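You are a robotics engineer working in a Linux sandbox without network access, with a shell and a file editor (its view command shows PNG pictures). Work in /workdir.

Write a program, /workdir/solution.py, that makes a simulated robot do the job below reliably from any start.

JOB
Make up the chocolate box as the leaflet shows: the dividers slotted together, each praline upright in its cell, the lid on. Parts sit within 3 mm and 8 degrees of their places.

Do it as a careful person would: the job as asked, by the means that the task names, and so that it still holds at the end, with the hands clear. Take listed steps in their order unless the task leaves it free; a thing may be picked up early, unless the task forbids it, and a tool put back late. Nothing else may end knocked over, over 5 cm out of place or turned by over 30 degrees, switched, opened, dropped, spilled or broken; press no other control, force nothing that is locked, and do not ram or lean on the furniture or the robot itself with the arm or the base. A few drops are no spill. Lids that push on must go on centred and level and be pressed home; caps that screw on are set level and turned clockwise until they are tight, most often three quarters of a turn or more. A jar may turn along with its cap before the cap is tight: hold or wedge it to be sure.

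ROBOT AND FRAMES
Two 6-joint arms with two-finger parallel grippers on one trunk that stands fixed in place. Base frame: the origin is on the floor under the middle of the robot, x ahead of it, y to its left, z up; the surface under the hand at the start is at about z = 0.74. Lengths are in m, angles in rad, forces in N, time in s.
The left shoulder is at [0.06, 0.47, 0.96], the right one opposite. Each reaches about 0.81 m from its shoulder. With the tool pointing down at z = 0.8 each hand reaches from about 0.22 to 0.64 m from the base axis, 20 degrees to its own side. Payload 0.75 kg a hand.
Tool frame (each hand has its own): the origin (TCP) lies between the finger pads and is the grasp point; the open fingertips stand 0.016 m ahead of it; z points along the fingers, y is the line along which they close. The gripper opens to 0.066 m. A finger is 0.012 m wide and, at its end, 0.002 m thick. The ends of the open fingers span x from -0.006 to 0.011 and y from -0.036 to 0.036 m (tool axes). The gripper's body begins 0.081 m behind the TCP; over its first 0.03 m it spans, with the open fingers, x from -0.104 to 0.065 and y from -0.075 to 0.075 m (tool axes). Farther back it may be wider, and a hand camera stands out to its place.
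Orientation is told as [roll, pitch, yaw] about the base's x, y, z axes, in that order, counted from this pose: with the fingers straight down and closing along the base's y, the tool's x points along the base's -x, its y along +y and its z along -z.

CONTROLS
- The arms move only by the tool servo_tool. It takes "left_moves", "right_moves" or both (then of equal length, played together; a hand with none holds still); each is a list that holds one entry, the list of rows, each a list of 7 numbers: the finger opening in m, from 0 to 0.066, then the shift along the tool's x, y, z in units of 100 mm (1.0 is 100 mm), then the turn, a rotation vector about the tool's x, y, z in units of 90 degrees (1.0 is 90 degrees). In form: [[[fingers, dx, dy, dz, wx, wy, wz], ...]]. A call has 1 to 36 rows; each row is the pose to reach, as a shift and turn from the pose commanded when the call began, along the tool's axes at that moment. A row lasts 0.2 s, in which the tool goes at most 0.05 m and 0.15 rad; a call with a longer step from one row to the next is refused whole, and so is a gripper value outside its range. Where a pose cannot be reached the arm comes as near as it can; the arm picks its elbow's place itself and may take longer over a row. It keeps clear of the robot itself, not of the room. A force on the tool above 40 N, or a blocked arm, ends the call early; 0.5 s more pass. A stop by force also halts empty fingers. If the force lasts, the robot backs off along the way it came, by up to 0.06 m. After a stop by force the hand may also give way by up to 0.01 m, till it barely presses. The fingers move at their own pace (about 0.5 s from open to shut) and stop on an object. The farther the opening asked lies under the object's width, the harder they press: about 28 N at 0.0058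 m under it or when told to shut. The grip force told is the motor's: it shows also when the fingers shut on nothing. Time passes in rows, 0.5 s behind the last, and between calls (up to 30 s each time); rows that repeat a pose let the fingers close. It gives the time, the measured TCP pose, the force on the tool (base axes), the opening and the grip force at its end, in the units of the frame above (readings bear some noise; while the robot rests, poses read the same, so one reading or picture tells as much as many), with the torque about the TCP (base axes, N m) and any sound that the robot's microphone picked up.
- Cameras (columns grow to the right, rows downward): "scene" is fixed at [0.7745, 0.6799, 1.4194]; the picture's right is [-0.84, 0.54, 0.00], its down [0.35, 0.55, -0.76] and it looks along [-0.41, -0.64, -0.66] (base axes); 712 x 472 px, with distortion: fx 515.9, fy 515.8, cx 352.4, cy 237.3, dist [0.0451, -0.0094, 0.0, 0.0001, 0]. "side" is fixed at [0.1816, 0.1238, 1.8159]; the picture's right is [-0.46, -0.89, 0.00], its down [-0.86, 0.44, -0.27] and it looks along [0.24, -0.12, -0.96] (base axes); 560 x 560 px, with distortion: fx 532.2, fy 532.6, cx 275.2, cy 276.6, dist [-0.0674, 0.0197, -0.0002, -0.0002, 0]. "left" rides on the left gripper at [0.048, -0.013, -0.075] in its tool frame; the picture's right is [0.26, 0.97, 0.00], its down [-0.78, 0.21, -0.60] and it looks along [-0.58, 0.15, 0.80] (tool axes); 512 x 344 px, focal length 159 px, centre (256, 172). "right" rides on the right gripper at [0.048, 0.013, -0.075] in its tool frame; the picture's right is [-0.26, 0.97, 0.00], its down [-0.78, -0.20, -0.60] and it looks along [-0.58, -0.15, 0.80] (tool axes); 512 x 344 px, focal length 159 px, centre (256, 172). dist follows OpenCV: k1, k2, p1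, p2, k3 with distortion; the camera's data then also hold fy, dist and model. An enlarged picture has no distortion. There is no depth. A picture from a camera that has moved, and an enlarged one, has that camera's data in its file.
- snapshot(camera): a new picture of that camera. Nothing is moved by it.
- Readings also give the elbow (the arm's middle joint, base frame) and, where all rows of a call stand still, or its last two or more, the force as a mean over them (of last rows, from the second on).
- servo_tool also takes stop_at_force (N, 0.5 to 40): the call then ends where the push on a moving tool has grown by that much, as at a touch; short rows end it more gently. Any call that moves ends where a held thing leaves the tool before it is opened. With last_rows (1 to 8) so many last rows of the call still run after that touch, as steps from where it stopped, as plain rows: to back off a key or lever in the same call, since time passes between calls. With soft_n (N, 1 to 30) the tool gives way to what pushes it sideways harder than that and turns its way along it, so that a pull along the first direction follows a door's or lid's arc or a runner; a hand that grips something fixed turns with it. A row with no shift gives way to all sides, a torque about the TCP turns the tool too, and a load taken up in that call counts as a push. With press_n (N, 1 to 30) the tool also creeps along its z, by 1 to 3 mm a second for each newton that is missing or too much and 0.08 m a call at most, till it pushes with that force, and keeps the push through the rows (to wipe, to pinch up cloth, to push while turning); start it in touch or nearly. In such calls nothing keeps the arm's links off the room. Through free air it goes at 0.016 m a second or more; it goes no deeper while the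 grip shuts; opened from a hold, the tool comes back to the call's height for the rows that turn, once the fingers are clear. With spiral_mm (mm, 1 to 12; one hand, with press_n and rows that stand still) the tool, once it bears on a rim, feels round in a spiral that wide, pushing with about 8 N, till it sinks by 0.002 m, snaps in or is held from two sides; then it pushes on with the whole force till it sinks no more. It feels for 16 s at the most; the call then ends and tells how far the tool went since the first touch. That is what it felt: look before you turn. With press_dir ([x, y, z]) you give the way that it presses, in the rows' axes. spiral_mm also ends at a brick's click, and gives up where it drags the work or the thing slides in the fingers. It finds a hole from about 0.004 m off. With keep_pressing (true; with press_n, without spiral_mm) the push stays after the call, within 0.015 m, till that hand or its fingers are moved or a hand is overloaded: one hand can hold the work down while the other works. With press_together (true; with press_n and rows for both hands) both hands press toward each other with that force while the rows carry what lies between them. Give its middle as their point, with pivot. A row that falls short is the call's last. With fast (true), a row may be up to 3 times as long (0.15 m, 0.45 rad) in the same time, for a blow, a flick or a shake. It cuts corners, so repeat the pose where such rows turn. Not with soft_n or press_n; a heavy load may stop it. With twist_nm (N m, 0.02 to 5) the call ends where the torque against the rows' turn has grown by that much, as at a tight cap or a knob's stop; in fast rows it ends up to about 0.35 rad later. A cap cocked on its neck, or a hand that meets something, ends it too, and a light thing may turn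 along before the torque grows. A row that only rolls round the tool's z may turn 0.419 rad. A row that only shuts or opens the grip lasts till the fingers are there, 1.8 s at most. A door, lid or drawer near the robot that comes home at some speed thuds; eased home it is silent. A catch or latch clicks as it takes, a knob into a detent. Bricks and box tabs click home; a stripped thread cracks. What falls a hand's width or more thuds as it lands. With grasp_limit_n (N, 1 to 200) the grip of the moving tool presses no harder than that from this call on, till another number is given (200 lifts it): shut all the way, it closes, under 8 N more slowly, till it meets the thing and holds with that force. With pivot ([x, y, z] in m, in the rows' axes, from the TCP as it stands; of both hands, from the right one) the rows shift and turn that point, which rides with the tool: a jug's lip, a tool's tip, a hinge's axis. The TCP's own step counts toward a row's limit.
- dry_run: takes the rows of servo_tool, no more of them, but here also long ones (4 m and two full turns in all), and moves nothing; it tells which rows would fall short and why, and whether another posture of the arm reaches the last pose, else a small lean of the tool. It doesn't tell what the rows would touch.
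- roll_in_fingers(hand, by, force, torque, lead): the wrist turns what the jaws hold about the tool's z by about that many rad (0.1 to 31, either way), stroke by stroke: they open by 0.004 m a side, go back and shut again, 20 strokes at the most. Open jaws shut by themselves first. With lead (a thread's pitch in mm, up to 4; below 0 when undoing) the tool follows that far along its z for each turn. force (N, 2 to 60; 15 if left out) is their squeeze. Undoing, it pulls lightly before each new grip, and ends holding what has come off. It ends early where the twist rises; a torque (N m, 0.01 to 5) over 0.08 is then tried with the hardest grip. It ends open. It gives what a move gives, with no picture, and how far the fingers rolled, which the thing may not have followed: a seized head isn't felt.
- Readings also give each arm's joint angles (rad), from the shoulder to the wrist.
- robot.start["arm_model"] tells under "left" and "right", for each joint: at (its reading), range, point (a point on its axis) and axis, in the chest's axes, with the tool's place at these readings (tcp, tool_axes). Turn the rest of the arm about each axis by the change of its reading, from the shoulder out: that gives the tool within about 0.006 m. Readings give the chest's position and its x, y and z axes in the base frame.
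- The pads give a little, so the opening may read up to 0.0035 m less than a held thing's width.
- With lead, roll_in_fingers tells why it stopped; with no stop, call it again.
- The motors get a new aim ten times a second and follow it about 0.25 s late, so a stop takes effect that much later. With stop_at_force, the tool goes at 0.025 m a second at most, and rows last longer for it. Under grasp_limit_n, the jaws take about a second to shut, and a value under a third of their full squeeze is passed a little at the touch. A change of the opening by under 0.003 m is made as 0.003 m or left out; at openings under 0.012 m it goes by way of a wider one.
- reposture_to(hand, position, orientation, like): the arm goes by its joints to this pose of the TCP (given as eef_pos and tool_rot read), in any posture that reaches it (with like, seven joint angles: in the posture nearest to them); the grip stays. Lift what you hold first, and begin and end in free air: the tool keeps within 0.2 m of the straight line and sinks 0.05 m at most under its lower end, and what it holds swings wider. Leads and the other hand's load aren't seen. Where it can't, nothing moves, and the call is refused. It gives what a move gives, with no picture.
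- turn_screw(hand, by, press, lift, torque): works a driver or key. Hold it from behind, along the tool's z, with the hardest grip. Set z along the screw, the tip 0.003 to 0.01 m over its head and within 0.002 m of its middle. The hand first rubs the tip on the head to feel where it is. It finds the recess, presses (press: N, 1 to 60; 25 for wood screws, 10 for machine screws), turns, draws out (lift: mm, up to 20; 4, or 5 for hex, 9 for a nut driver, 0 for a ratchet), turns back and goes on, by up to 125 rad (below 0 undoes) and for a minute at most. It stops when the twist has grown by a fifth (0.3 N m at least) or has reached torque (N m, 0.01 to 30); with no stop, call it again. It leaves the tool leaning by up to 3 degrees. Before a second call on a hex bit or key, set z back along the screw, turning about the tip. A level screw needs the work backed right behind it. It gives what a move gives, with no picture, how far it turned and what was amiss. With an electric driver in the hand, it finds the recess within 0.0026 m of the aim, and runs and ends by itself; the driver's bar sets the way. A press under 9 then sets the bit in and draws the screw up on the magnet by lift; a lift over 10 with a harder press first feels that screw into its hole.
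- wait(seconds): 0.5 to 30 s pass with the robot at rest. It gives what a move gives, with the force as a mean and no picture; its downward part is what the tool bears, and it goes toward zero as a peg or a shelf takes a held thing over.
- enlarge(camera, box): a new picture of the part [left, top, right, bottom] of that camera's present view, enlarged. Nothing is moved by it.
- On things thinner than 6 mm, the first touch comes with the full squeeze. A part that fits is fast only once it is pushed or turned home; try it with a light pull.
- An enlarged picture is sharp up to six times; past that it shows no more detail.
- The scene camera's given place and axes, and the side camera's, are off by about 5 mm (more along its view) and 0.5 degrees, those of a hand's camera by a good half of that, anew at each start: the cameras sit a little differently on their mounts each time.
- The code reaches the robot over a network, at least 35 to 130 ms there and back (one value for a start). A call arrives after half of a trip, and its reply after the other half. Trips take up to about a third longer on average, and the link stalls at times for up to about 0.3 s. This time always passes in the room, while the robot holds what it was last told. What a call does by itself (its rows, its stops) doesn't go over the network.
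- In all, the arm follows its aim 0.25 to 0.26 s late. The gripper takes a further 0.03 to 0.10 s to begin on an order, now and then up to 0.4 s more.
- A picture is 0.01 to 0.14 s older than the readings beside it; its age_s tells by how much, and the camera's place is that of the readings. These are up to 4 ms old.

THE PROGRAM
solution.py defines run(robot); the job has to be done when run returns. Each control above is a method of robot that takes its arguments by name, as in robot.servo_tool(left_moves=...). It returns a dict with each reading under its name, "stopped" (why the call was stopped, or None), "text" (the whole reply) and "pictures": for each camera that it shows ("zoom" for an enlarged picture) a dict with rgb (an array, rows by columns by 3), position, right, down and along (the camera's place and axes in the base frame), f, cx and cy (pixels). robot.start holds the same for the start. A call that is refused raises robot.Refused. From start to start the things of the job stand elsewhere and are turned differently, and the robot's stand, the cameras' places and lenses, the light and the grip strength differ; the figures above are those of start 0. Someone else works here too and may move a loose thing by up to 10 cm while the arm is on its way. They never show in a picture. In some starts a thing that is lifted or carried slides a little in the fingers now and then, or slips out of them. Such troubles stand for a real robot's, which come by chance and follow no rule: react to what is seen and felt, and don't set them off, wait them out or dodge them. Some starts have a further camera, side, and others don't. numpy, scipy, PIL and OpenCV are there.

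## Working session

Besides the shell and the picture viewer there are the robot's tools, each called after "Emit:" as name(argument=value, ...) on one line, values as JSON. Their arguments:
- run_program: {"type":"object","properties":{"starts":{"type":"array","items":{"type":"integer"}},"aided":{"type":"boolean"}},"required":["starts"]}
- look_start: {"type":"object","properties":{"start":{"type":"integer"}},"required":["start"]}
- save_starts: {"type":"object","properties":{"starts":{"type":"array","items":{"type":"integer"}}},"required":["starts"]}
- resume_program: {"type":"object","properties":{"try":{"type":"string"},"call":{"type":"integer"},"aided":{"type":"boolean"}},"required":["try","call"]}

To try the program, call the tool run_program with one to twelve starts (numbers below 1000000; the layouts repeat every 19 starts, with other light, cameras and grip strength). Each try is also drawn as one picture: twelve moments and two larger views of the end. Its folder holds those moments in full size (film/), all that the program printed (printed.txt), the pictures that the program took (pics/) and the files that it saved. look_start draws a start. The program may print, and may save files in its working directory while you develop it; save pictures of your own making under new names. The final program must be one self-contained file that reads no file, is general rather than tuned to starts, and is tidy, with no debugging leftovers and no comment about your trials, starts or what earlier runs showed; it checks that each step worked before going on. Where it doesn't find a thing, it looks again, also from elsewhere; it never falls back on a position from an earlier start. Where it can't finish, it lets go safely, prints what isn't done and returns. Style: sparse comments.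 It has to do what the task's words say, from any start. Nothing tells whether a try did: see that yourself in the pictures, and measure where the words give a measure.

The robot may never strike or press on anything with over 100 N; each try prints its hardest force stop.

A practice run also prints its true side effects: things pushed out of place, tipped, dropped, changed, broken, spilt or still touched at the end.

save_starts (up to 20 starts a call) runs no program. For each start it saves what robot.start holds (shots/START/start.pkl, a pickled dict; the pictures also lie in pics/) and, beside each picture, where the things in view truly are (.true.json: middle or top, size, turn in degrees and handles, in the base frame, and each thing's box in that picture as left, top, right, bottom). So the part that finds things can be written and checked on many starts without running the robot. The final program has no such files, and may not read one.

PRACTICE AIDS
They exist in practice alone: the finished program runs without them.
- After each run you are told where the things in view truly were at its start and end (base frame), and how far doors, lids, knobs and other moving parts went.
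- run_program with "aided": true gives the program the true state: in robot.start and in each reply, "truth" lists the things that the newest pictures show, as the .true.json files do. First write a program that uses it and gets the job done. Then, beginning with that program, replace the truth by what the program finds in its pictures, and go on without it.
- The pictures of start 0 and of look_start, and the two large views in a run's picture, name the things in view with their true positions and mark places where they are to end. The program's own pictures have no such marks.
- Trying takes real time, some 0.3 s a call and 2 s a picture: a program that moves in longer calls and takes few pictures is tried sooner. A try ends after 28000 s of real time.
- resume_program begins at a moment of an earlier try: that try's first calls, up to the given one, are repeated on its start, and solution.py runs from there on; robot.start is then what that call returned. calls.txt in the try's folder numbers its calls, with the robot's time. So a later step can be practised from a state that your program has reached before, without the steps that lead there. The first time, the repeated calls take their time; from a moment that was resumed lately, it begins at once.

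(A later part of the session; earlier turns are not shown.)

View /workdir/v/a.png

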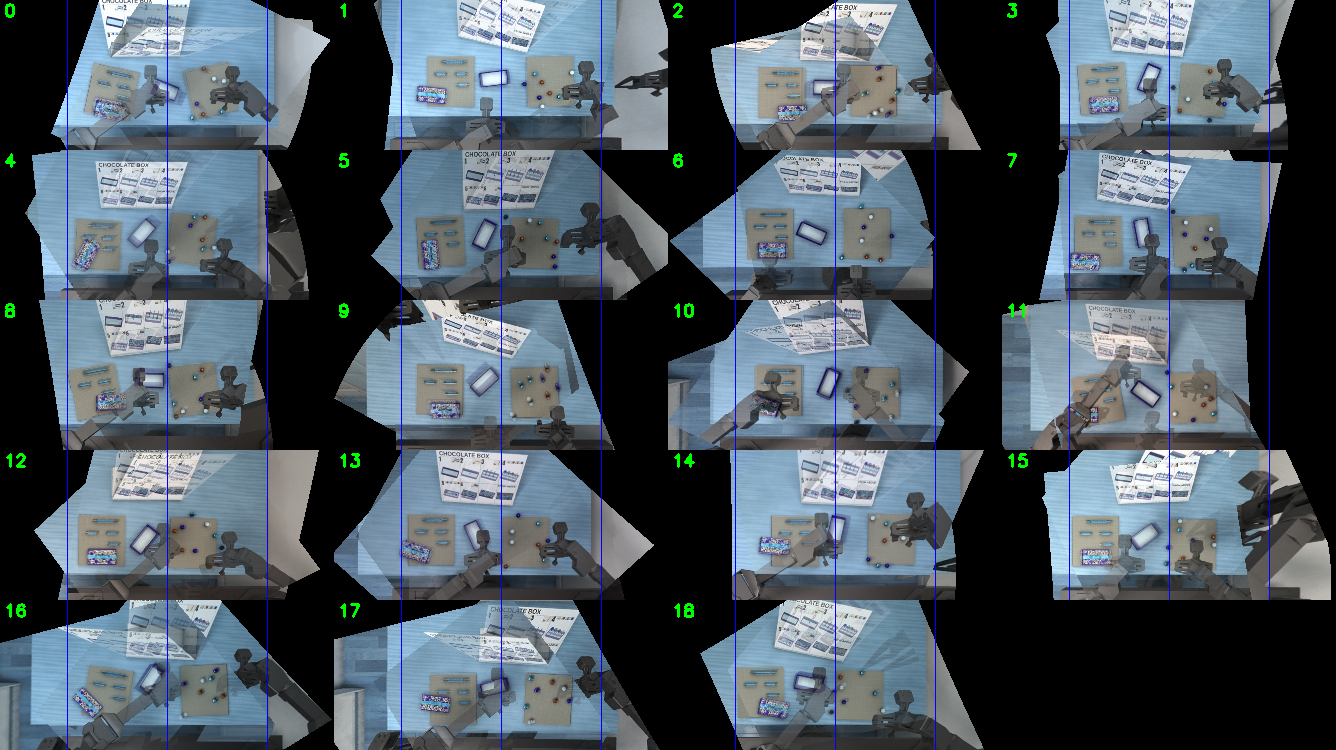

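```bash
cd /workdir && wc -l src/*.py && cat src/70_table.py
```

```text
    94 src/10_geom.py
   205 src/20_vision.py
    90 src/30_shapes.py
   248 src/40_arm.py
   146 src/50_find.py
    84 src/55_pralines_seen.py
   188 src/60_cell.py
   289 src/70_table.py
   265 src/75_dividers.py
   364 src/80_pralines.py
   156 src/85_lid.py
    64 src/90_run.py
  2193 total
# ---------------------------------------------------------------- what stands where; the box

TIP = 16 * MM
PAD = np.array([2.5 * MM, 0, TIP])
RESTING = (0.02, 0.02, 6 * MM, 5 * DEG, 5 * DEG, 0.2)
LEVEL = (0.02, 0.02, 0.7 * MM, 0.3 * DEG, 0.3 * DEG, 0.2)


def pinch(x, y, z, yaw, lean=0.0):
    """Tool pose with the fingertips at this point."""
    return Pose([x, y, z], pointing_down(yaw, lean)) @ Pose([0, 0, -TIP])


def apart(a, b):
    """Distance and angle between two poses of a thing whose ends are alike."""
    change = (b.inv @ turned_like(a, b)).vector
    return norm(change[:3]), norm(change[3:])


def both_ways(pose):
    return [pose, pose @ flat(0, 0, 0, np.pi)]


class Table(Cell):
    def __init__(self, robot):
        super().__init__(robot)
        self.lid, self.dividers, self.sweets, self.packed = None, {LONG: [], SHORT: []}, [], []
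        self.holders, self.relief = [], None

    # ------------------------------------------------------------ finding

    def searches(self, arm, near):
        """Sets of pictures of a growing area."""
        views = []
        for side, slant in ((0, 0), (0.6, 0.3), (-0.6, 0.3)):
            if self.visit(arm, self.viewpoint(arm, near, 0.3, side, slant)):
                views.append(self.look(arm))
                yield views
        for each in self.arms:
            self.park(each)
        yield self.survey()

    def close_up(self, arm, shape, guess, stuffs, sigma, reach=(6, 3, 1.5, 1), others=()):
        view = self.zoom(arm, corners(shape, guess))
        fit = Fit([view], shape, guess, stuffs, sigma, reach, others=others)
        log('close',arm.side,view.n,fit.pose,round(fit.share,2),fit.count); keep(view,[(shape,fit.pose)],[fit])  #DBG
        return fit

    def clear_ground(self, *spared):
        things = [(self.box, 163, 83), (self.lid, 168, 88)]
        things += [(pose, kind.length, 20) for kind, poses in self.dividers.items() for pose in poses]
        clear = (self.front > 0) & (GRID[..., 0] < 0.72) & ~self.leaflet
        for pose, length, width in things:
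            if pose is not None and not any(pose is other for other in spared):
                clear &= ~footprint(pose, length + 20, width + 24)
        return clear

    def chart(self, spared=None):
        """Notes how high things stand on the table, but for the praline at spared."""
        heights = np.where(self.mats, BOARD, TABLE) + np.minimum(np.cumsum(self.leaflet, 0) * CELL * 2.2, 0.2)
        heights[~self.clear_ground(self.box) & (self.front > 0) & (GRID[..., 0] < 0.72) & ~self.leaflet] = BOARD + 0.04
        for pose in self.holders:
            heights[footprint(pose, 110, 36) & self.mats] = BOARD + 0.04
        heights[footprint(self.box, 169, 89)] = TABLE + RIM
        for point in self.sweets:
            if spared is None or norm(point - spared) > 0.012:
                heights[np.linalg.norm(GRID - point[:2], axis=-1) < 0.016] = point[2] + 0.013
        self.relief = heights.astype(np.float32)

    def clearance(self, tool, gap):
        points = tool @ np.vstack([finger_points(gap), HAND_POINTS])
        at = np.clip(np.round((points[:, :2] - GRID[0, 0]) / CELL).astype(int), 0, np.array(GRID.shape[:2]) - 1)
        return (points[:, 2] - self.relief[at[:, 0], at[:, 1]]).min()

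    def open_ground(self, arm):
        """Points on level ground with room round them, the handiest first."""
        ground = self.relief
        uneven = (cv2.morphologyEx(ground, cv2.MORPH_GRADIENT, np.ones((3, 3))) > 0) | (ground > BOARD + MM) | (self.front < 0.02)
        room = cv2.distanceTransform((~uneven).astype(np.uint8), cv2.DIST_L2, 3) * CELL
        value = np.minimum(room, 0.07) - 2 * (np.linalg.norm(GRID - arm.chain.shoulder[:2], axis=-1) - 0.43) ** 2
        value -= 0.02 * np.abs(GRID[..., 1] - 0.25 * arm.outward) + (room < 0.02)
        for _ in range(6):
            at = np.unravel_index(value.argmax(), value.shape)
            value[np.linalg.norm(GRID - GRID[at], axis=-1) < 0.05] = -9
            yield np.r_[GRID[at], ground[at]]

    def let_go(self, arm):
        """Sets down what the hand still holds, and parks it."""
        if arm.opening == 0 and arm.gap > 0.3 * MM:
            self.chart()
            point = next(self.open_ground(arm))
            self.travel(arm, pinch(*point + UP * 0.017, arm.bearing(point)))
            arm.grip(0.04)
        self.rise(arm)
        arm.opening = WIDE
        self.park(arm)

    def box_in(self, views):
        for guess in [self.box] + box_candidates(views, bool(self.packed)):
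            fit = Fit(views, BOX, turned_like(guess, self.box), [RED], FREE, (8, 4, 2), 4 * MM, self.contents(guess))
            if fit.share > 0.55 and not (self.lid and norm(fit.pose.p - self.lid.p) < 0.06):
                return level(fit.pose, fit.pose.p[2])
        return None

    def find_box(self, arm):
        for views in self.searches(arm, self.box.p):
            guess = self.box_in(views)
            if guess:
                self.box = guess
                self.visit(arm, self.viewpoint(arm, guess.p + UP * RIM / 2, 0.22))
                fit = self.close_up(arm, BOX, guess, [RED], FREE, others=self.contents(guess))
                if fit.share > 0.6:
                    self.box = fit.pose
                    return
        raise Trouble("the box is not found")

    def sweets_in(self, views):
        views = [copy(view) for view in views]
        for view in views:
            view.hidden = view.hidden.copy()
            for shape, pose in ((BOX, self.box), (LID, self.lid)):
                if pose and view.depth(corners(shape, pose)).min() > 0:
                    view.paint(view.hidden, corners(shape, pose))
        return praline_candidates(views, self.clear_ground())

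    def contents(self, box):
        return [(shape, box @ place) for shape, place in self.packed]

    def lid_in(self, views):
        guesses = [guess + UP * rise for guess in lid_candidates(views) if self.packed or norm(guess.p - self.box.p) > 0.06
                   for rise in ((0,) if norm(guess.p - self.box.p) > 0.1 else (0, 0.012, 0.024))]
        fits = [Fit(views, LID, guess, [RED], RESTING, (8, 5, 3, 2), 4 * MM) for guess in guesses]
        return max((fit for fit in fits if fit.share > 0.35), key=lambda fit: fit.count).pose if any(fit.share > 0.35 for fit in fits) else None

    def find_dividers(self, views, kind):
        self.dividers[kind] = []
        clear = self.clear_ground(self.lid) & (np.linalg.norm(GRID - self.left.chain.shoulder[:2], axis=-1) < 0.66)
        if self.lid:
            clear &= ~footprint(self.lid, 184, 60)
        guesses = divider_candidates(views, kind.length, clear)[:1 if kind is LONG else 3]
        self.dividers[kind] = [Fit(views, kind, guess, [SHINE], STANDING, (3, 2), 3 * MM).pose for guess in guesses]

    def take_stock(self):
        views = self.survey()
        own = [view for view in views if view.pose.p[1] > -0.05]
        self.front = table_front(views)
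        self.mats, self.leaflet = ground_marks(views)
        self.mats &= ~footprint(self.box, 185, 105)
        self.lid = self.lid_in(own)
        self.find_dividers(own, LONG)
        self.find_dividers(own, SHORT)
        self.holders = self.dividers[LONG] + self.dividers[SHORT]
        self.sweets = self.sweets_in(views)
        log('stock',.16-self.front[0,340],self.lid,list(self.dividers.values()),np.array(self.sweets)[:,:2].round(3).tolist())  #DBG

    # ------------------------------------------------------------ the box

    def standing_things(self):
        taken = ~self.clear_ground(self.box)
        for sweet in self.sweets[:9]:
            taken |= np.linalg.norm(GRID - sweet[:2], axis=-1) < 0.022
        return taken

    def work_spot(self):
        """A place on the bare table where both hands reach all of the box."""
        taken = (self.standing_things() | self.mats | (self.front < 4 * MM)).astype(np.float32)
        left, right = (arm.chain.shoulder[:2] for arm in self.arms)
        facing = np.arctan2(GRID[..., 1] - left[1], GRID[..., 0] - left[0])

        def score(mean):
            R = about_z(mean.yaw)[:2, :2]
            to_left = np.max([np.linalg.norm(GRID + R @ [x, 0] - left, axis=-1) for x in (-0.04, 0.04)], 0)
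            to_right = np.max([np.linalg.norm(GRID + R @ c - right, axis=-1) for c in np.array(cuboid((-0.06, 0.06), (-0.02, 0.02), (0,)))[:, :2]], 0)
            cost = (np.maximum(to_left - 0.53, 0) / 0.03) ** 2 + (np.maximum(to_right - 0.6, 0) / 0.06) ** 2 + (wrap(mean.yaw - facing, np.pi) / 0.8) ** 2
            return 8 - cost - 3000 * mean(taken, border(163, 83, -99, 4)) - 30 * mean(taken, border(163, 83, -99, 14))

        value, spot = matches(score, TABLE, 1, 0, np.arange(0, 180, 7.5) * DEG)[0]
        log('spot',spot,value)  #DBG
        if value < -8:
            raise Trouble("there is no room for the box")
        return spot

    def bring_box(self, arm):
        for _ in range(6):
            try:
                self.find_box(arm)
                distance, angle = apart(self.box, self.spot)
                if distance < 0.012 and angle < 6 * DEG:
                    return
                self.carry_box(arm, self.spot)
            except Stopped:
                self.let_go(arm)
        raise Trouble("the box could not be brought within reach")

    def carry_box(self, arm, spot):
        walls = [(x, y, 0) for x in range(-50, 51, 20) for y in (-40.25, 40.25)] + cuboid((-80.25, 80.25), (-10, 10), (90,))
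        depth, opening = (8 * MM, 0.013) if self.packed else (14 * MM, 0.03)
        options = []
        for x, y, yaw in walls:
            for lean in np.arange(0, 0.65, 0.1):
                for back in (0, 180):
                    grip = pinch(x * MM, y * MM, RIM - depth, (yaw + back) * DEG, lean)
                    for goal in both_ways(spot) + [flat(*spot.p + [0.06, 0, 0], self.box.yaw)]:
                        stretch = max(arm.stretch(self.box @ grip), arm.stretch(goal @ grip))
                        cost = (np.hypot(x, y) / 50) ** 2 + (lean / 0.3) ** 2 + (max(stretch - 0.53, 0) / 0.03) ** 2
                        cost += abs(wrap(goal.yaw - self.box.yaw)) + 50 * (apart(goal, spot)[0] > 0.01)
                        options += [(cost, grip, goal)] if stretch < 0.58 else []
        options.sort(key=lambda option: option[0])
        for _, grip, goal in options:
            spin = wrap(goal.yaw - self.box.yaw)
            way = [flat(*(self.box.p + (goal.p - self.box.p) * k), self.box.yaw + spin * k) for k in np.linspace(0, 1, 7)]
            if all(arm.can(pose @ grip + UP * 0.03, 0.59) for pose in way):
                break
        else:
            raise Trouble("the box is out of reach")
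        taken = self.standing_things()
        lift = UP * (0.04 if any((footprint(pose, 175, 95) & taken).any() for pose in way) else 0.018)
        log('carry',grip,goal,lift)  #DBG
        arm.opening = 0.03
        self.travel(arm, self.box @ grip + UP * 0.03)
        fit = self.close_up(arm, BOX, self.box, [RED], STANDING, others=self.contents(self.box))
        arm.opening = opening
        if fit.share < 0.5:
            return
        arm.line(fit.pose @ grip + UP * 0.018, fit.pose @ grip)
        arm.trim(fit.pose @ grip, within=(1.5, 1.5, 1.5))
        arm.grip(0, grasp_limit_n=200)
        log('wall',arm.gap)  #DBG
        if 0.4 * MM < arm.gap < 4 * MM:
            arm.line(arm.pose + lift, *[pose @ grip + lift for pose in way[1:]])
            arm.line(goal @ grip + UP * MM, step=0.008)
            self.box = goal
        arm.grip(min(opening, 0.02))
        arm.line(arm.pose + UP * 0.035)
        arm.opening = WIDE

    def station(self):
        """Sets the right hand's camera beside the box."""
        for side in (0, 0.3, -0.3):
            pose = self.viewpoint(self.right, self.box.p + UP * RIM, 0.33, side, 0.45, ahead=0.45)
            self.right.opening = WIDE
            if pose and (norm(pose.p - self.right.pose.p) < 0.03 or self.visit(self.right, pose)):
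                return
        raise Trouble("there is no view of the box")

    def track_box(self, view, things=()):
        """Fits the box near where it was last seen."""
        guess, others = level(self.box, TABLE), self.contents(self.box) + list(things)
        fit = Fit([view], BOX, guess, [RED], LEVEL, (8, 4, 2, 1), others=others)
        if fit.share < 0.72:
            nearby = [guess @ Pose(shift) for shift in np.array(cuboid((-9, 9), (-6, 6), (0,))) * MM]
            fit = max(fit, Fit.best([view], BOX, nearby, [RED], LEVEL, (8, 4, 2, 1), others=others), key=lambda each: each.count)
        log('  watch',view.n,fit.pose,round(fit.share,2),fit.count); keep(view,[(BOX,fit.pose)],[fit])  #DBG
        return fit

    def watch(self, things=()):
        """Both hands' views of the box and of things at it, in the left arm's frame; None if the box is gone."""
        views, poses = [], []
        points = np.vstack([corners(BOX, self.box)] + [corners(*thing) for thing in things])
        for arm in self.arms:
            view = self.zoom(arm, points)
            fit = self.track_box(view, things)
            if fit.share < 0.5:
                return None
            views.append(view)
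            poses.append(fit.pose)
        self.box = poses[0]
        views[1].pose = poses[0] @ poses[1].inv @ views[1].pose
        self.mask(views[1], self.right)
        return views

    def overlook(self, poses, things=()):
        """Watches the box and things in it (box axes), with the left hand at the first of poses() that it reaches."""
        for _ in range(3):
            self.left.opening = WIDE
            if any(pose and self.left.can(pose, 0.6) and self.visit(self.left, pose) for pose in poses()):
                views = self.watch([(shape, self.box @ place) for shape, place in things])
                if views:
                    return views
                self.recover_box()
        raise Trouble("the box is not seen")

    def recover_box(self):
        """Finds the box with the right hand and sets it back, while the left one waits aside."""
        self.park(self.left)
        self.bring_box(self.right)
        self.station()
```

```bash
cd /workdir && cat src/10_geom.py src/20_vision.py src/30_shapes.py
```

```text
"""Makes up the chocolate box: dividers, pralines, lid."""
import re
from contextlib import suppress
from copy import copy
from functools import cache, partial
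from itertools import combinations

import cv2
import numpy as np
from scipy.optimize import least_squares
from scipy.spatial import ConvexHull
from scipy.spatial.transform import Rotation

MM = 1e-3
DEG = np.pi / 180
UP = np.array([0.0, 0.0, 1.0])


class Trouble(Exception):
    """A step did not work out."""


class Stopped(Trouble):
    """A move ended early; the hand has backed off."""


# ---------------------------------------------------------------- geometry

def turn(vector):
    return cv2.Rodrigues(np.array(vector, float))[0]


def turn_of(R):
    return Rotation.from_matrix(R).as_rotvec()


def about_z(angle):
    return turn([0, 0, angle])


def wrap(angle, period=2 * np.pi):
    return (angle + period / 2) % period - period / 2


def norm(v):
    return float(np.linalg.norm(v))


def heading(v):
    return float(np.arctan2(v[1], v[0]))


def pointing_down(yaw, lean=0.0):
    """Tool axes that face along yaw, with the fingers leaning forward by lean."""
    return about_z(yaw) @ turn([0, -lean, 0]) @ np.diag([-1.0, 1.0, -1.0])


class Pose:
    def __init__(self, p=(0, 0, 0), R=np.eye(3)):
        self.p, self.R = np.array(p, float), np.array(R, float)

    def __matmul__(self, other):
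        if isinstance(other, Pose):
            return Pose(self.p + self.R @ other.p, self.R @ other.R)
        return np.asarray(other, float) @ self.R.T + self.p

    def __add__(self, shift):
        return Pose(self.p + shift, self.R)

    @property
    def inv(self):
        return Pose(-self.R.T @ self.p, self.R.T)

    @property
    def yaw(self):
        return heading(self.R[:, 0])

    @property
    def tilt(self):
        return float(np.arccos(np.clip(self.R[2, 2], -1, 1)))

    @property
    def vector(self):
        return np.r_[self.p, turn_of(self.R)]


def moved(vector):
    return Pose(vector[:3], turn(vector[3:]))


def flat(x, y, z, yaw):
    return Pose([x, y, z], about_z(yaw))


# ---------------------------------------------------------------- pictures and model fitting

RED, GOLD, BLUE, WHITE, DARK, SHINE, MAT, CUP, OTHER = range(1, 10)


def ramp(x, low, high):
    return np.clip((x - low) / (high - low), 0, 1)


def likeness(rgb, stuff):
    """Grows the more a colour looks like this stuff; only differences count for SHINE, WHITE and DARK."""
    log = np.log(rgb + 12.0)
    red, yellow = log[..., 0] - log[..., 1], log[..., 1] - log[..., 2]
    if stuff == RED:
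        return ramp(red, 0.35, 0.8)
    if stuff == GOLD:
        return ramp(yellow, 0.3, 0.6) * ramp(red, 0.85, 0.6)
    if stuff == SHINE:
        return likeness(rgb, GOLD) + 1.5 * log[..., 1]
    if stuff == BLUE:
        return ramp(yellow, -0.15, -0.45)
    if stuff == MAT:
        return ramp(red + 0.5 * yellow, 0.14, 0.02) * ramp(rgb.max(-1), 45, 70)
    if stuff == CUP:
        brown = np.maximum(ramp(red - 0.8 * yellow, 0.02, 0.14), ramp(rgb.max(-1), 32, 20))
        return brown * ramp(red, 0.85, 0.6) * ramp(yellow, -0.2, -0.08) * ramp(rgb.max(-1), 125, 95)
    if stuff == WHITE:
        return 1.5 * log.min(-1)
    return -1.2 * log.max(-1)


class View:
    def __init__(self, picture):
        self.rgb = picture["rgb"].astype(np.float32)
        axes = np.array([picture["right"], picture["down"], picture["along"]]).T
        self.pose = Pose(picture["position"], Rotation.from_matrix(axes).as_matrix())
        self.f = picture["f"]
        self.centre = np.array([picture["cx"], picture["cy"]]) - 0.5
        self.dist = picture.get("dist", (0, 0))
        self.size = np.array(self.rgb.shape[1::-1])
        self.hidden = np.zeros(self.rgb.shape[:2], np.uint8)

    def depth(self, points):
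        return (np.asarray(points) - self.pose.p) @ self.pose.R[:, 2]

    def project(self, points):
        q = self.pose.inv @ points
        x = q[..., :2] / np.maximum(q[..., 2:], 2 * MM)
        if self.dist[0]:
            r = np.minimum((x * x).sum(-1, keepdims=True), 1.5)
            x = x * (1 + self.dist[0] * r + self.dist[1] * r * r)
        return x * self.f + self.centre

    def rays(self, pixels):
        x = (np.asarray(pixels) - self.centre) / self.f
        return np.concatenate([x, np.ones_like(x[..., :1])], -1) @ self.pose.R.T

    def colours(self, pixels):
        u = np.asarray(pixels, np.float32)
        return cv2.remap(self.rgb, u[..., 0], u[..., 1], cv2.INTER_LINEAR, borderMode=cv2.BORDER_REPLICATE)

    def shows(self, pixels, margin=2):
        inside = (pixels >= margin).all(-1) & (pixels <= self.size - 1 - margin).all(-1)
        u = np.clip(np.round(pixels), 0, self.size - 1).astype(int)
        return inside & (self.hidden[u[..., 1], u[..., 0]] == 0)

    def paint(self, mask, points, value=1):
        outline = cv2.convexHull(np.round(np.clip(self.project(points), -2e4, 2e4) * 8).astype(np.int32))
        cv2.fillConvexPoly(mask, outline, value, cv2.LINE_8, 3)


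class Part:
    """A convex solid of one stuff, from its corners in mm."""

    def __init__(self, corners, stuff):
        hull = ConvexHull(np.array(corners, float) * MM)
        self.stuff, self.corners = stuff, hull.points[hull.vertices]
        _, first, face = np.unique(hull.equations.round(6) + 0.0, axis=0, return_index=True, return_inverse=True)
        face = face.ravel()
        self.planes = hull.equations[first]
        edges = [(np.delete(hull.simplices[i], k), face[i], face[j])
                 for i, row in enumerate(hull.neighbors) for k, j in enumerate(row) if face[i] < face[j]]
        self.edges = hull.points[np.array([e[0] for e in edges])]
        self.sides = np.array([e[1:] for e in edges])

    def outline(self, eye, step):
        """Points on the edges that bound the solid as seen from eye, and their directions."""
        front = self.planes[:, :3] @ eye + self.planes[:, 3] > 0
        edges = self.edges[front[self.sides[:, 0]] != front[self.sides[:, 1]]]
        along = edges[:, 1] - edges[:, 0]
        length = np.linalg.norm(along, axis=1)
        count = np.maximum(np.where(length > 1.5 * MM, 2, 1), np.round(length / step)).astype(int)
        which = np.repeat(np.arange(len(edges)), count)
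        share = (np.arange(len(which)) - (np.cumsum(count) - count)[which] + 0.5) / count[which]
        return edges[which, 0] + along[which] * share[:, None], (along / length[:, None])[which]

    def hit(self, eye, rays):
        speed = rays @ self.planes[:, :3].T
        t = -(self.planes[:, :3] @ eye + self.planes[:, 3]) / np.where(speed == 0, 1e-12, speed)
        enter, leave = np.where(speed < 0, t, -np.inf).max(1), np.where(speed < 0, np.inf, t).min(1)
        return np.where((enter < leave) & (enter > 0), enter, np.inf)


def cast(bodies, eye, rays):
    depth, stuff = np.full(len(rays), np.inf), np.zeros(len(rays), int)
    for shape, pose in bodies:
        local_eye, local_rays = pose.inv @ eye, rays @ pose.R
        for part in shape:
            t = part.hit(local_eye, local_rays)
            stuff[t < depth] = part.stuff
            depth = np.minimum(depth, t)
    return depth, stuff


def contour(view, shape, pose, stuff, step, others=()):
    """Visible border of a stuff: model points, pixels, outward normals, depths."""
    found = [part.outline(pose.inv @ view.pose.p, step) for part in shape if stuff != SHINE or part.stuff == SHINE]
    points, along = np.vstack([f[0] for f in found]), np.vstack([f[1] for f in found])
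    pixels, depth = view.project(pose @ points), view.depth(pose @ points)
    tangent = view.project(pose @ (points + along * 1e-4)) - pixels
    length = np.linalg.norm(tangent, axis=1)
    keep = (depth > 0.02) & (length * depth > 0.1e-4 * view.f) & view.shows(pixels, 3)
    points, pixels, depth = points[keep], pixels[keep], depth[keep]
    normal = tangent[keep][:, ::-1] * [-1, 1] / length[keep, None]
    aside = normal * (3e-5 * view.f / depth)[:, None]
    bodies = [(shape, pose), *others]
    (t0, s0), (t1, s1) = (cast(bodies, view.pose.p, view.rays(pixels + k * aside)) for k in (-1, 1))
    if stuff == GOLD:
        s0, s1 = np.where(s0 == SHINE, GOLD, s0), np.where(s1 == SHINE, GOLD, s1)
    keep = ((s0 == stuff) != (s1 == stuff)) & (np.minimum(t0, t1) > depth - 1.2 * MM)
    normal = np.where((s0 == stuff)[:, None], normal, -normal)
    return points[keep], pixels[keep], normal[keep], depth[keep]


def find_edges(view, pixels, normal, stuff, reach):
    """Where, along each normal and within reach pixels, the stuff ends."""
    m = 4
    x = np.arange(-2 * int(reach + 4), 2 * int(reach + 4) + 1) * 0.5
    line = pixels[:, None] + x[None, :, None] * normal[:, None]
    tangent = (normal[:, ::-1] * [-1, 1])[:, None]
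    rgb = sum(view.colours(line + k * tangent) for k in (-1, 0, 1)) / 3
    like = likeness(rgb, stuff)

    def at(values, k):
        return values[:, m + 1 + k:len(x) - m - 1 + k]

    drop = np.minimum(np.maximum(at(like, -m), at(like, -2)) - at(like, m), 1)
    slope = np.linalg.norm(at(rgb, 1) - at(rgb, -1), axis=-1)
    score = np.where(drop > 0.3, drop * np.sqrt(slope), 0) * np.exp(-0.5 * (at(x[None], 0) / reach) ** 2)
    best = score.argmax(1) + m + 1
    window = rgb[np.arange(len(rgb))[:, None], best[:, None] + np.arange(-m - 1, m + 2)]
    rise = (window * (window[:, -2] - window[:, 1])[:, None]).sum(-1)
    rise = rise[:, 2:] - rise[:, :-2]
    rise = np.maximum(rise - 0.35 * rise.max(1, keepdims=True), 0)
    offset = x[best] + (rise * np.arange(-m, m + 1) * 0.5).sum(1) / (rise.sum(1) + 1e-6)
    edge = pixels + offset[:, None] * normal
    return edge, (score.max(1) > 0.8) & view.shows(edge + 2 * normal) & view.shows(edge - 2 * normal)


class Fit:
    """Pose of a shape that best explains its borders in the views.

    sigma: how far (m, rad, in the shape's axes) it may lie from the guess; reach: search widths in mm."""

    def __init__(self, views, shape, guess, stuffs, sigma, reach=(4, 2, 1), step=2 * MM, others=()):
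        self.pose, self.share, self.count, self.info = guess, 0.0, 0, np.zeros((6, 6))
        stiff = 1 / np.array(sigma) ** 2
        for width in reach:
            self.marks, expected = [], 0
            for view in views:
                for stuff in stuffs:
                    points, pixels, normal, depth = contour(view, shape, self.pose, stuff, step, others)
                    if len(points):
                        wide = max(2.0, width * MM * view.f / np.median(depth))
                        edge, ok = find_edges(view, pixels, normal, stuff, wide)
                        self.marks.append((view, points[ok], edge[ok], normal[ok]))
                        expected += len(points)
            if sum(len(mark[1]) for mark in self.marks) < 8:
                return
            for k in range(7):
                slopes, miss, noise = self.misses()
                scale = np.maximum(1.5 * noise, 0.6 * width * MM * 0.7 ** k)
                weight = 0.25 / (noise * (1 + (miss / scale) ** 2)) ** 2
                self.info = slopes.T @ (slopes * weight[:, None])
                pull = slopes.T @ (weight * miss) + stiff * (self.pose.inv @ guess).vector
                self.pose = self.pose @ moved(np.linalg.solve(self.info + np.diag(stiff), pull))
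        self.count = int((np.abs(miss) < 3 * noise).sum())
        self.share = self.count / expected

    @staticmethod
    def best(views, shape, guesses, *args, **options):
        return max((Fit(views, shape, guess, *args, **options) for guess in guesses), key=lambda fit: fit.count * fit.share ** 2)

    def misses(self):
        slopes, miss, noise = [], [], []
        for view, points, edge, normal in self.marks:
            q = view.pose.inv @ (self.pose @ points)
            pixel = q[:, 2] / view.f
            out = np.c_[normal, -(normal * q[:, :2]).sum(1) / q[:, 2]] @ view.pose.R.T @ self.pose.R
            slopes.append(np.c_[out, np.cross(points, out)])
            miss.append(((edge - view.project(self.pose @ points)) * normal).sum(1) * pixel)
            noise.append(np.hypot(0.3 * pixel, 0.12 * MM))
        return np.vstack(slopes), np.concatenate(miss), np.concatenate(noise)


# ---------------------------------------------------------------- the things (mm; origin in the middle of the underside)

TABLE = 0.74
BOARD = TABLE + 6 * MM
FLOOR = 3.2 * MM
RIM = 30 * MM
DIVIDER_HEIGHT = 21 * MM
LID_HEIGHT = 14 * MM


def cuboid(xs, ys, zs):
    return [(x, y, z) for x in xs for y in ys for z in zs]


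def plate(outline):
    return Part([(x, y, z) for x, z in outline for y in (-1, 1)], GOLD)


def top_edge(x0, x1):
    return Part(cuboid((x0, x1), (-1, 1), (21, 21.02)), SHINE)


def tooth(x0, x1, bevel0, bevel1):
    return [plate([(x0, 10.5), (x0, 18), (x0 + bevel0, 21), (x1 - bevel1, 21), (x1, 18), (x1, 10.5)]),
            top_edge(x0 + bevel0, x1 - bevel1)]


class Divider:
    """A kind of divider: its solids, its holder's, where it is pinched (mm) and how far askew it enters the box."""

    def __init__(self, parts, length, holder, along, depth, skew):
        self.parts, self.length, self.along, self.depth, self.skew = parts, length, along * MM, depth * MM, skew * DEG
        self.holder = [Part(cuboid((-holder, holder), (1.4 * s, 9.4 * s), (0, 6)), OTHER) for s in (-1, 1)]

    def __iter__(self):
        return iter(self.parts)


BOX = ([Part(cuboid((-81.5, 81.5), (39 * s, 41.5 * s), (0, 30)), RED) for s in (-1, 1)]
       + [Part(cuboid((79 * s, 81.5 * s), (-39, 39), (0, 30)), RED) for s in (-1, 1)]
       + [Part(cuboid((-79, 79), (-39, 39), (0, 4.4)), OTHER)])
LONG = Divider([plate([(-78.5, 0), (78.5, 0), (78.5, 10.5), (-78.5, 10.5)])] + tooth(-78.5, -41.35, 0, 1.35)
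               + tooth(-38.65, -1.35, 1.35, 1.35) + tooth(1.35, 38.65, 1.35, 1.35) + tooth(41.35, 78.5, 1.35, 0),
               length=157, holder=47, along=-20, depth=9, skew=15)
SHORT = Divider([plate([(-38.5, 10.5), (38.5, 10.5), (38.5, 21), (-38.5, 21)]), top_edge(-38.5, 38.5)]
                + [plate([(38.5 * s, 0), (2.7 * s, 0), (1.35 * s, 3), (1.35 * s, 10.5), (38.5 * s, 10.5)]) for s in (-1, 1)],
                length=77, holder=24, along=12, depth=7, skew=20)
LID = ([Part(cuboid((-84, 84), (-44, 44), (0, 14)), RED),
        Part(cuboid((-80.3, 80.3), (-40.3, 40.3), (14, 14.05)), OTHER),
        Part(cuboid((-84.3, 84.3), (-9, 9), (0.2, 14.3)), GOLD)]
       + [Part(cuboid((3 * s,), (-9, 9), (14, 25)) + cuboid((22 * s, 39 * s), (-9, 9), (14, 38)), GOLD) for s in (-1, 1)])


def lathe(profile, stuff):
    angles = np.arange(18) * 20 * DEG
    return Part([(r * np.cos(a), r * np.sin(a), z) for r, z in profile for a in angles], stuff)


# A praline's origin is the middle of its cup's rim.
CUP_HEIGHT = 11 * MM
DOMES = {RED: [(11.9, 0), (11.7, 3.5), (10.3, 7), (7, 9.1), (2, 9.8)],
         GOLD: [(12.2, 0), (12.1, 6.5), (11.1, 8.9), (8.5, 10)],
         BLUE: [(12.2, 0), (11.5, 2.9), (9, 6.9), (5.4, 9.8), (1.3, 11.3)],
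         WHITE: [(12.3, 0), (12.1, 4.6), (10.9, 7.4), (7.5, 9), (3, 9.3)]}
PRALINE = {colour: [lathe([(10.7, -10.7), (13.3, 0)], CUP), lathe(dome, colour)] for colour, dome in DOMES.items()}


def fingertips(gap):
    return [Part([(x, s * (gap * 500 + y), z) for x, y, z in cuboid((-2.5, 7.6), (0, 1.45), (16,))
                  + [(-11.4, 2.1, -14), (14.8, 2.1, -14), (-11.4, 14.7, -14), (13.5, 14.7, -14)]], DARK) for s in (-1, 1)]


def finger_hulls(gap):
    """Corner lists (m, tool axes) that enclose the fingers."""
    hulls = (cuboid((-3.3, 8.4), (-0.5, 2.2), (16.7,)) + cuboid((-19, 21), (3.5, 26), (-40,)),
             cuboid((-19, 20), (4, 24), (-36,)) + cuboid((-23, 29), (4.5, 27), (-47, -58)) + cuboid((-23, 26), (4.5, 30), (-81,)))
    return [(np.array(hull) * MM + [0, gap / 2, 0]) * [1, s, 1] for hull in hulls for s in (-1, 1)]


HAND_HULLS = [np.array(cuboid((-104, 70), (-78, 78), (-62, -125))) * MM, np.array(cuboid((-70, 50), (-45, 45), (-125, -240))) * MM]
HAND_POINTS = np.array(cuboid(range(-104, 70, 13), range(-78, 79, 13), (-81,)) + cuboid((30, 50, 70), range(-39, 40, 13), (-64,))
                       + cuboid((-104, -60, 70), (-78, 0, 78), (-100, -125)) + cuboid((-70, 50), (-45, 45), range(-145, -250, -20))) * MM


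def finger_points(gap):
    """Points on the fingers' outer edges (m, tool axes)."""
    return np.array([(x, s * (gap * 500 + y), 16 - h) for h in np.r_[0:20:0.5, 20:60:4] for s in (-1, 1)
                     for x in (-2.5 - 0.3 * h, 2.5, 7.6 + 0.24 * h) for y in (0, 1.45 + 0.44 * h)]) * MM
```

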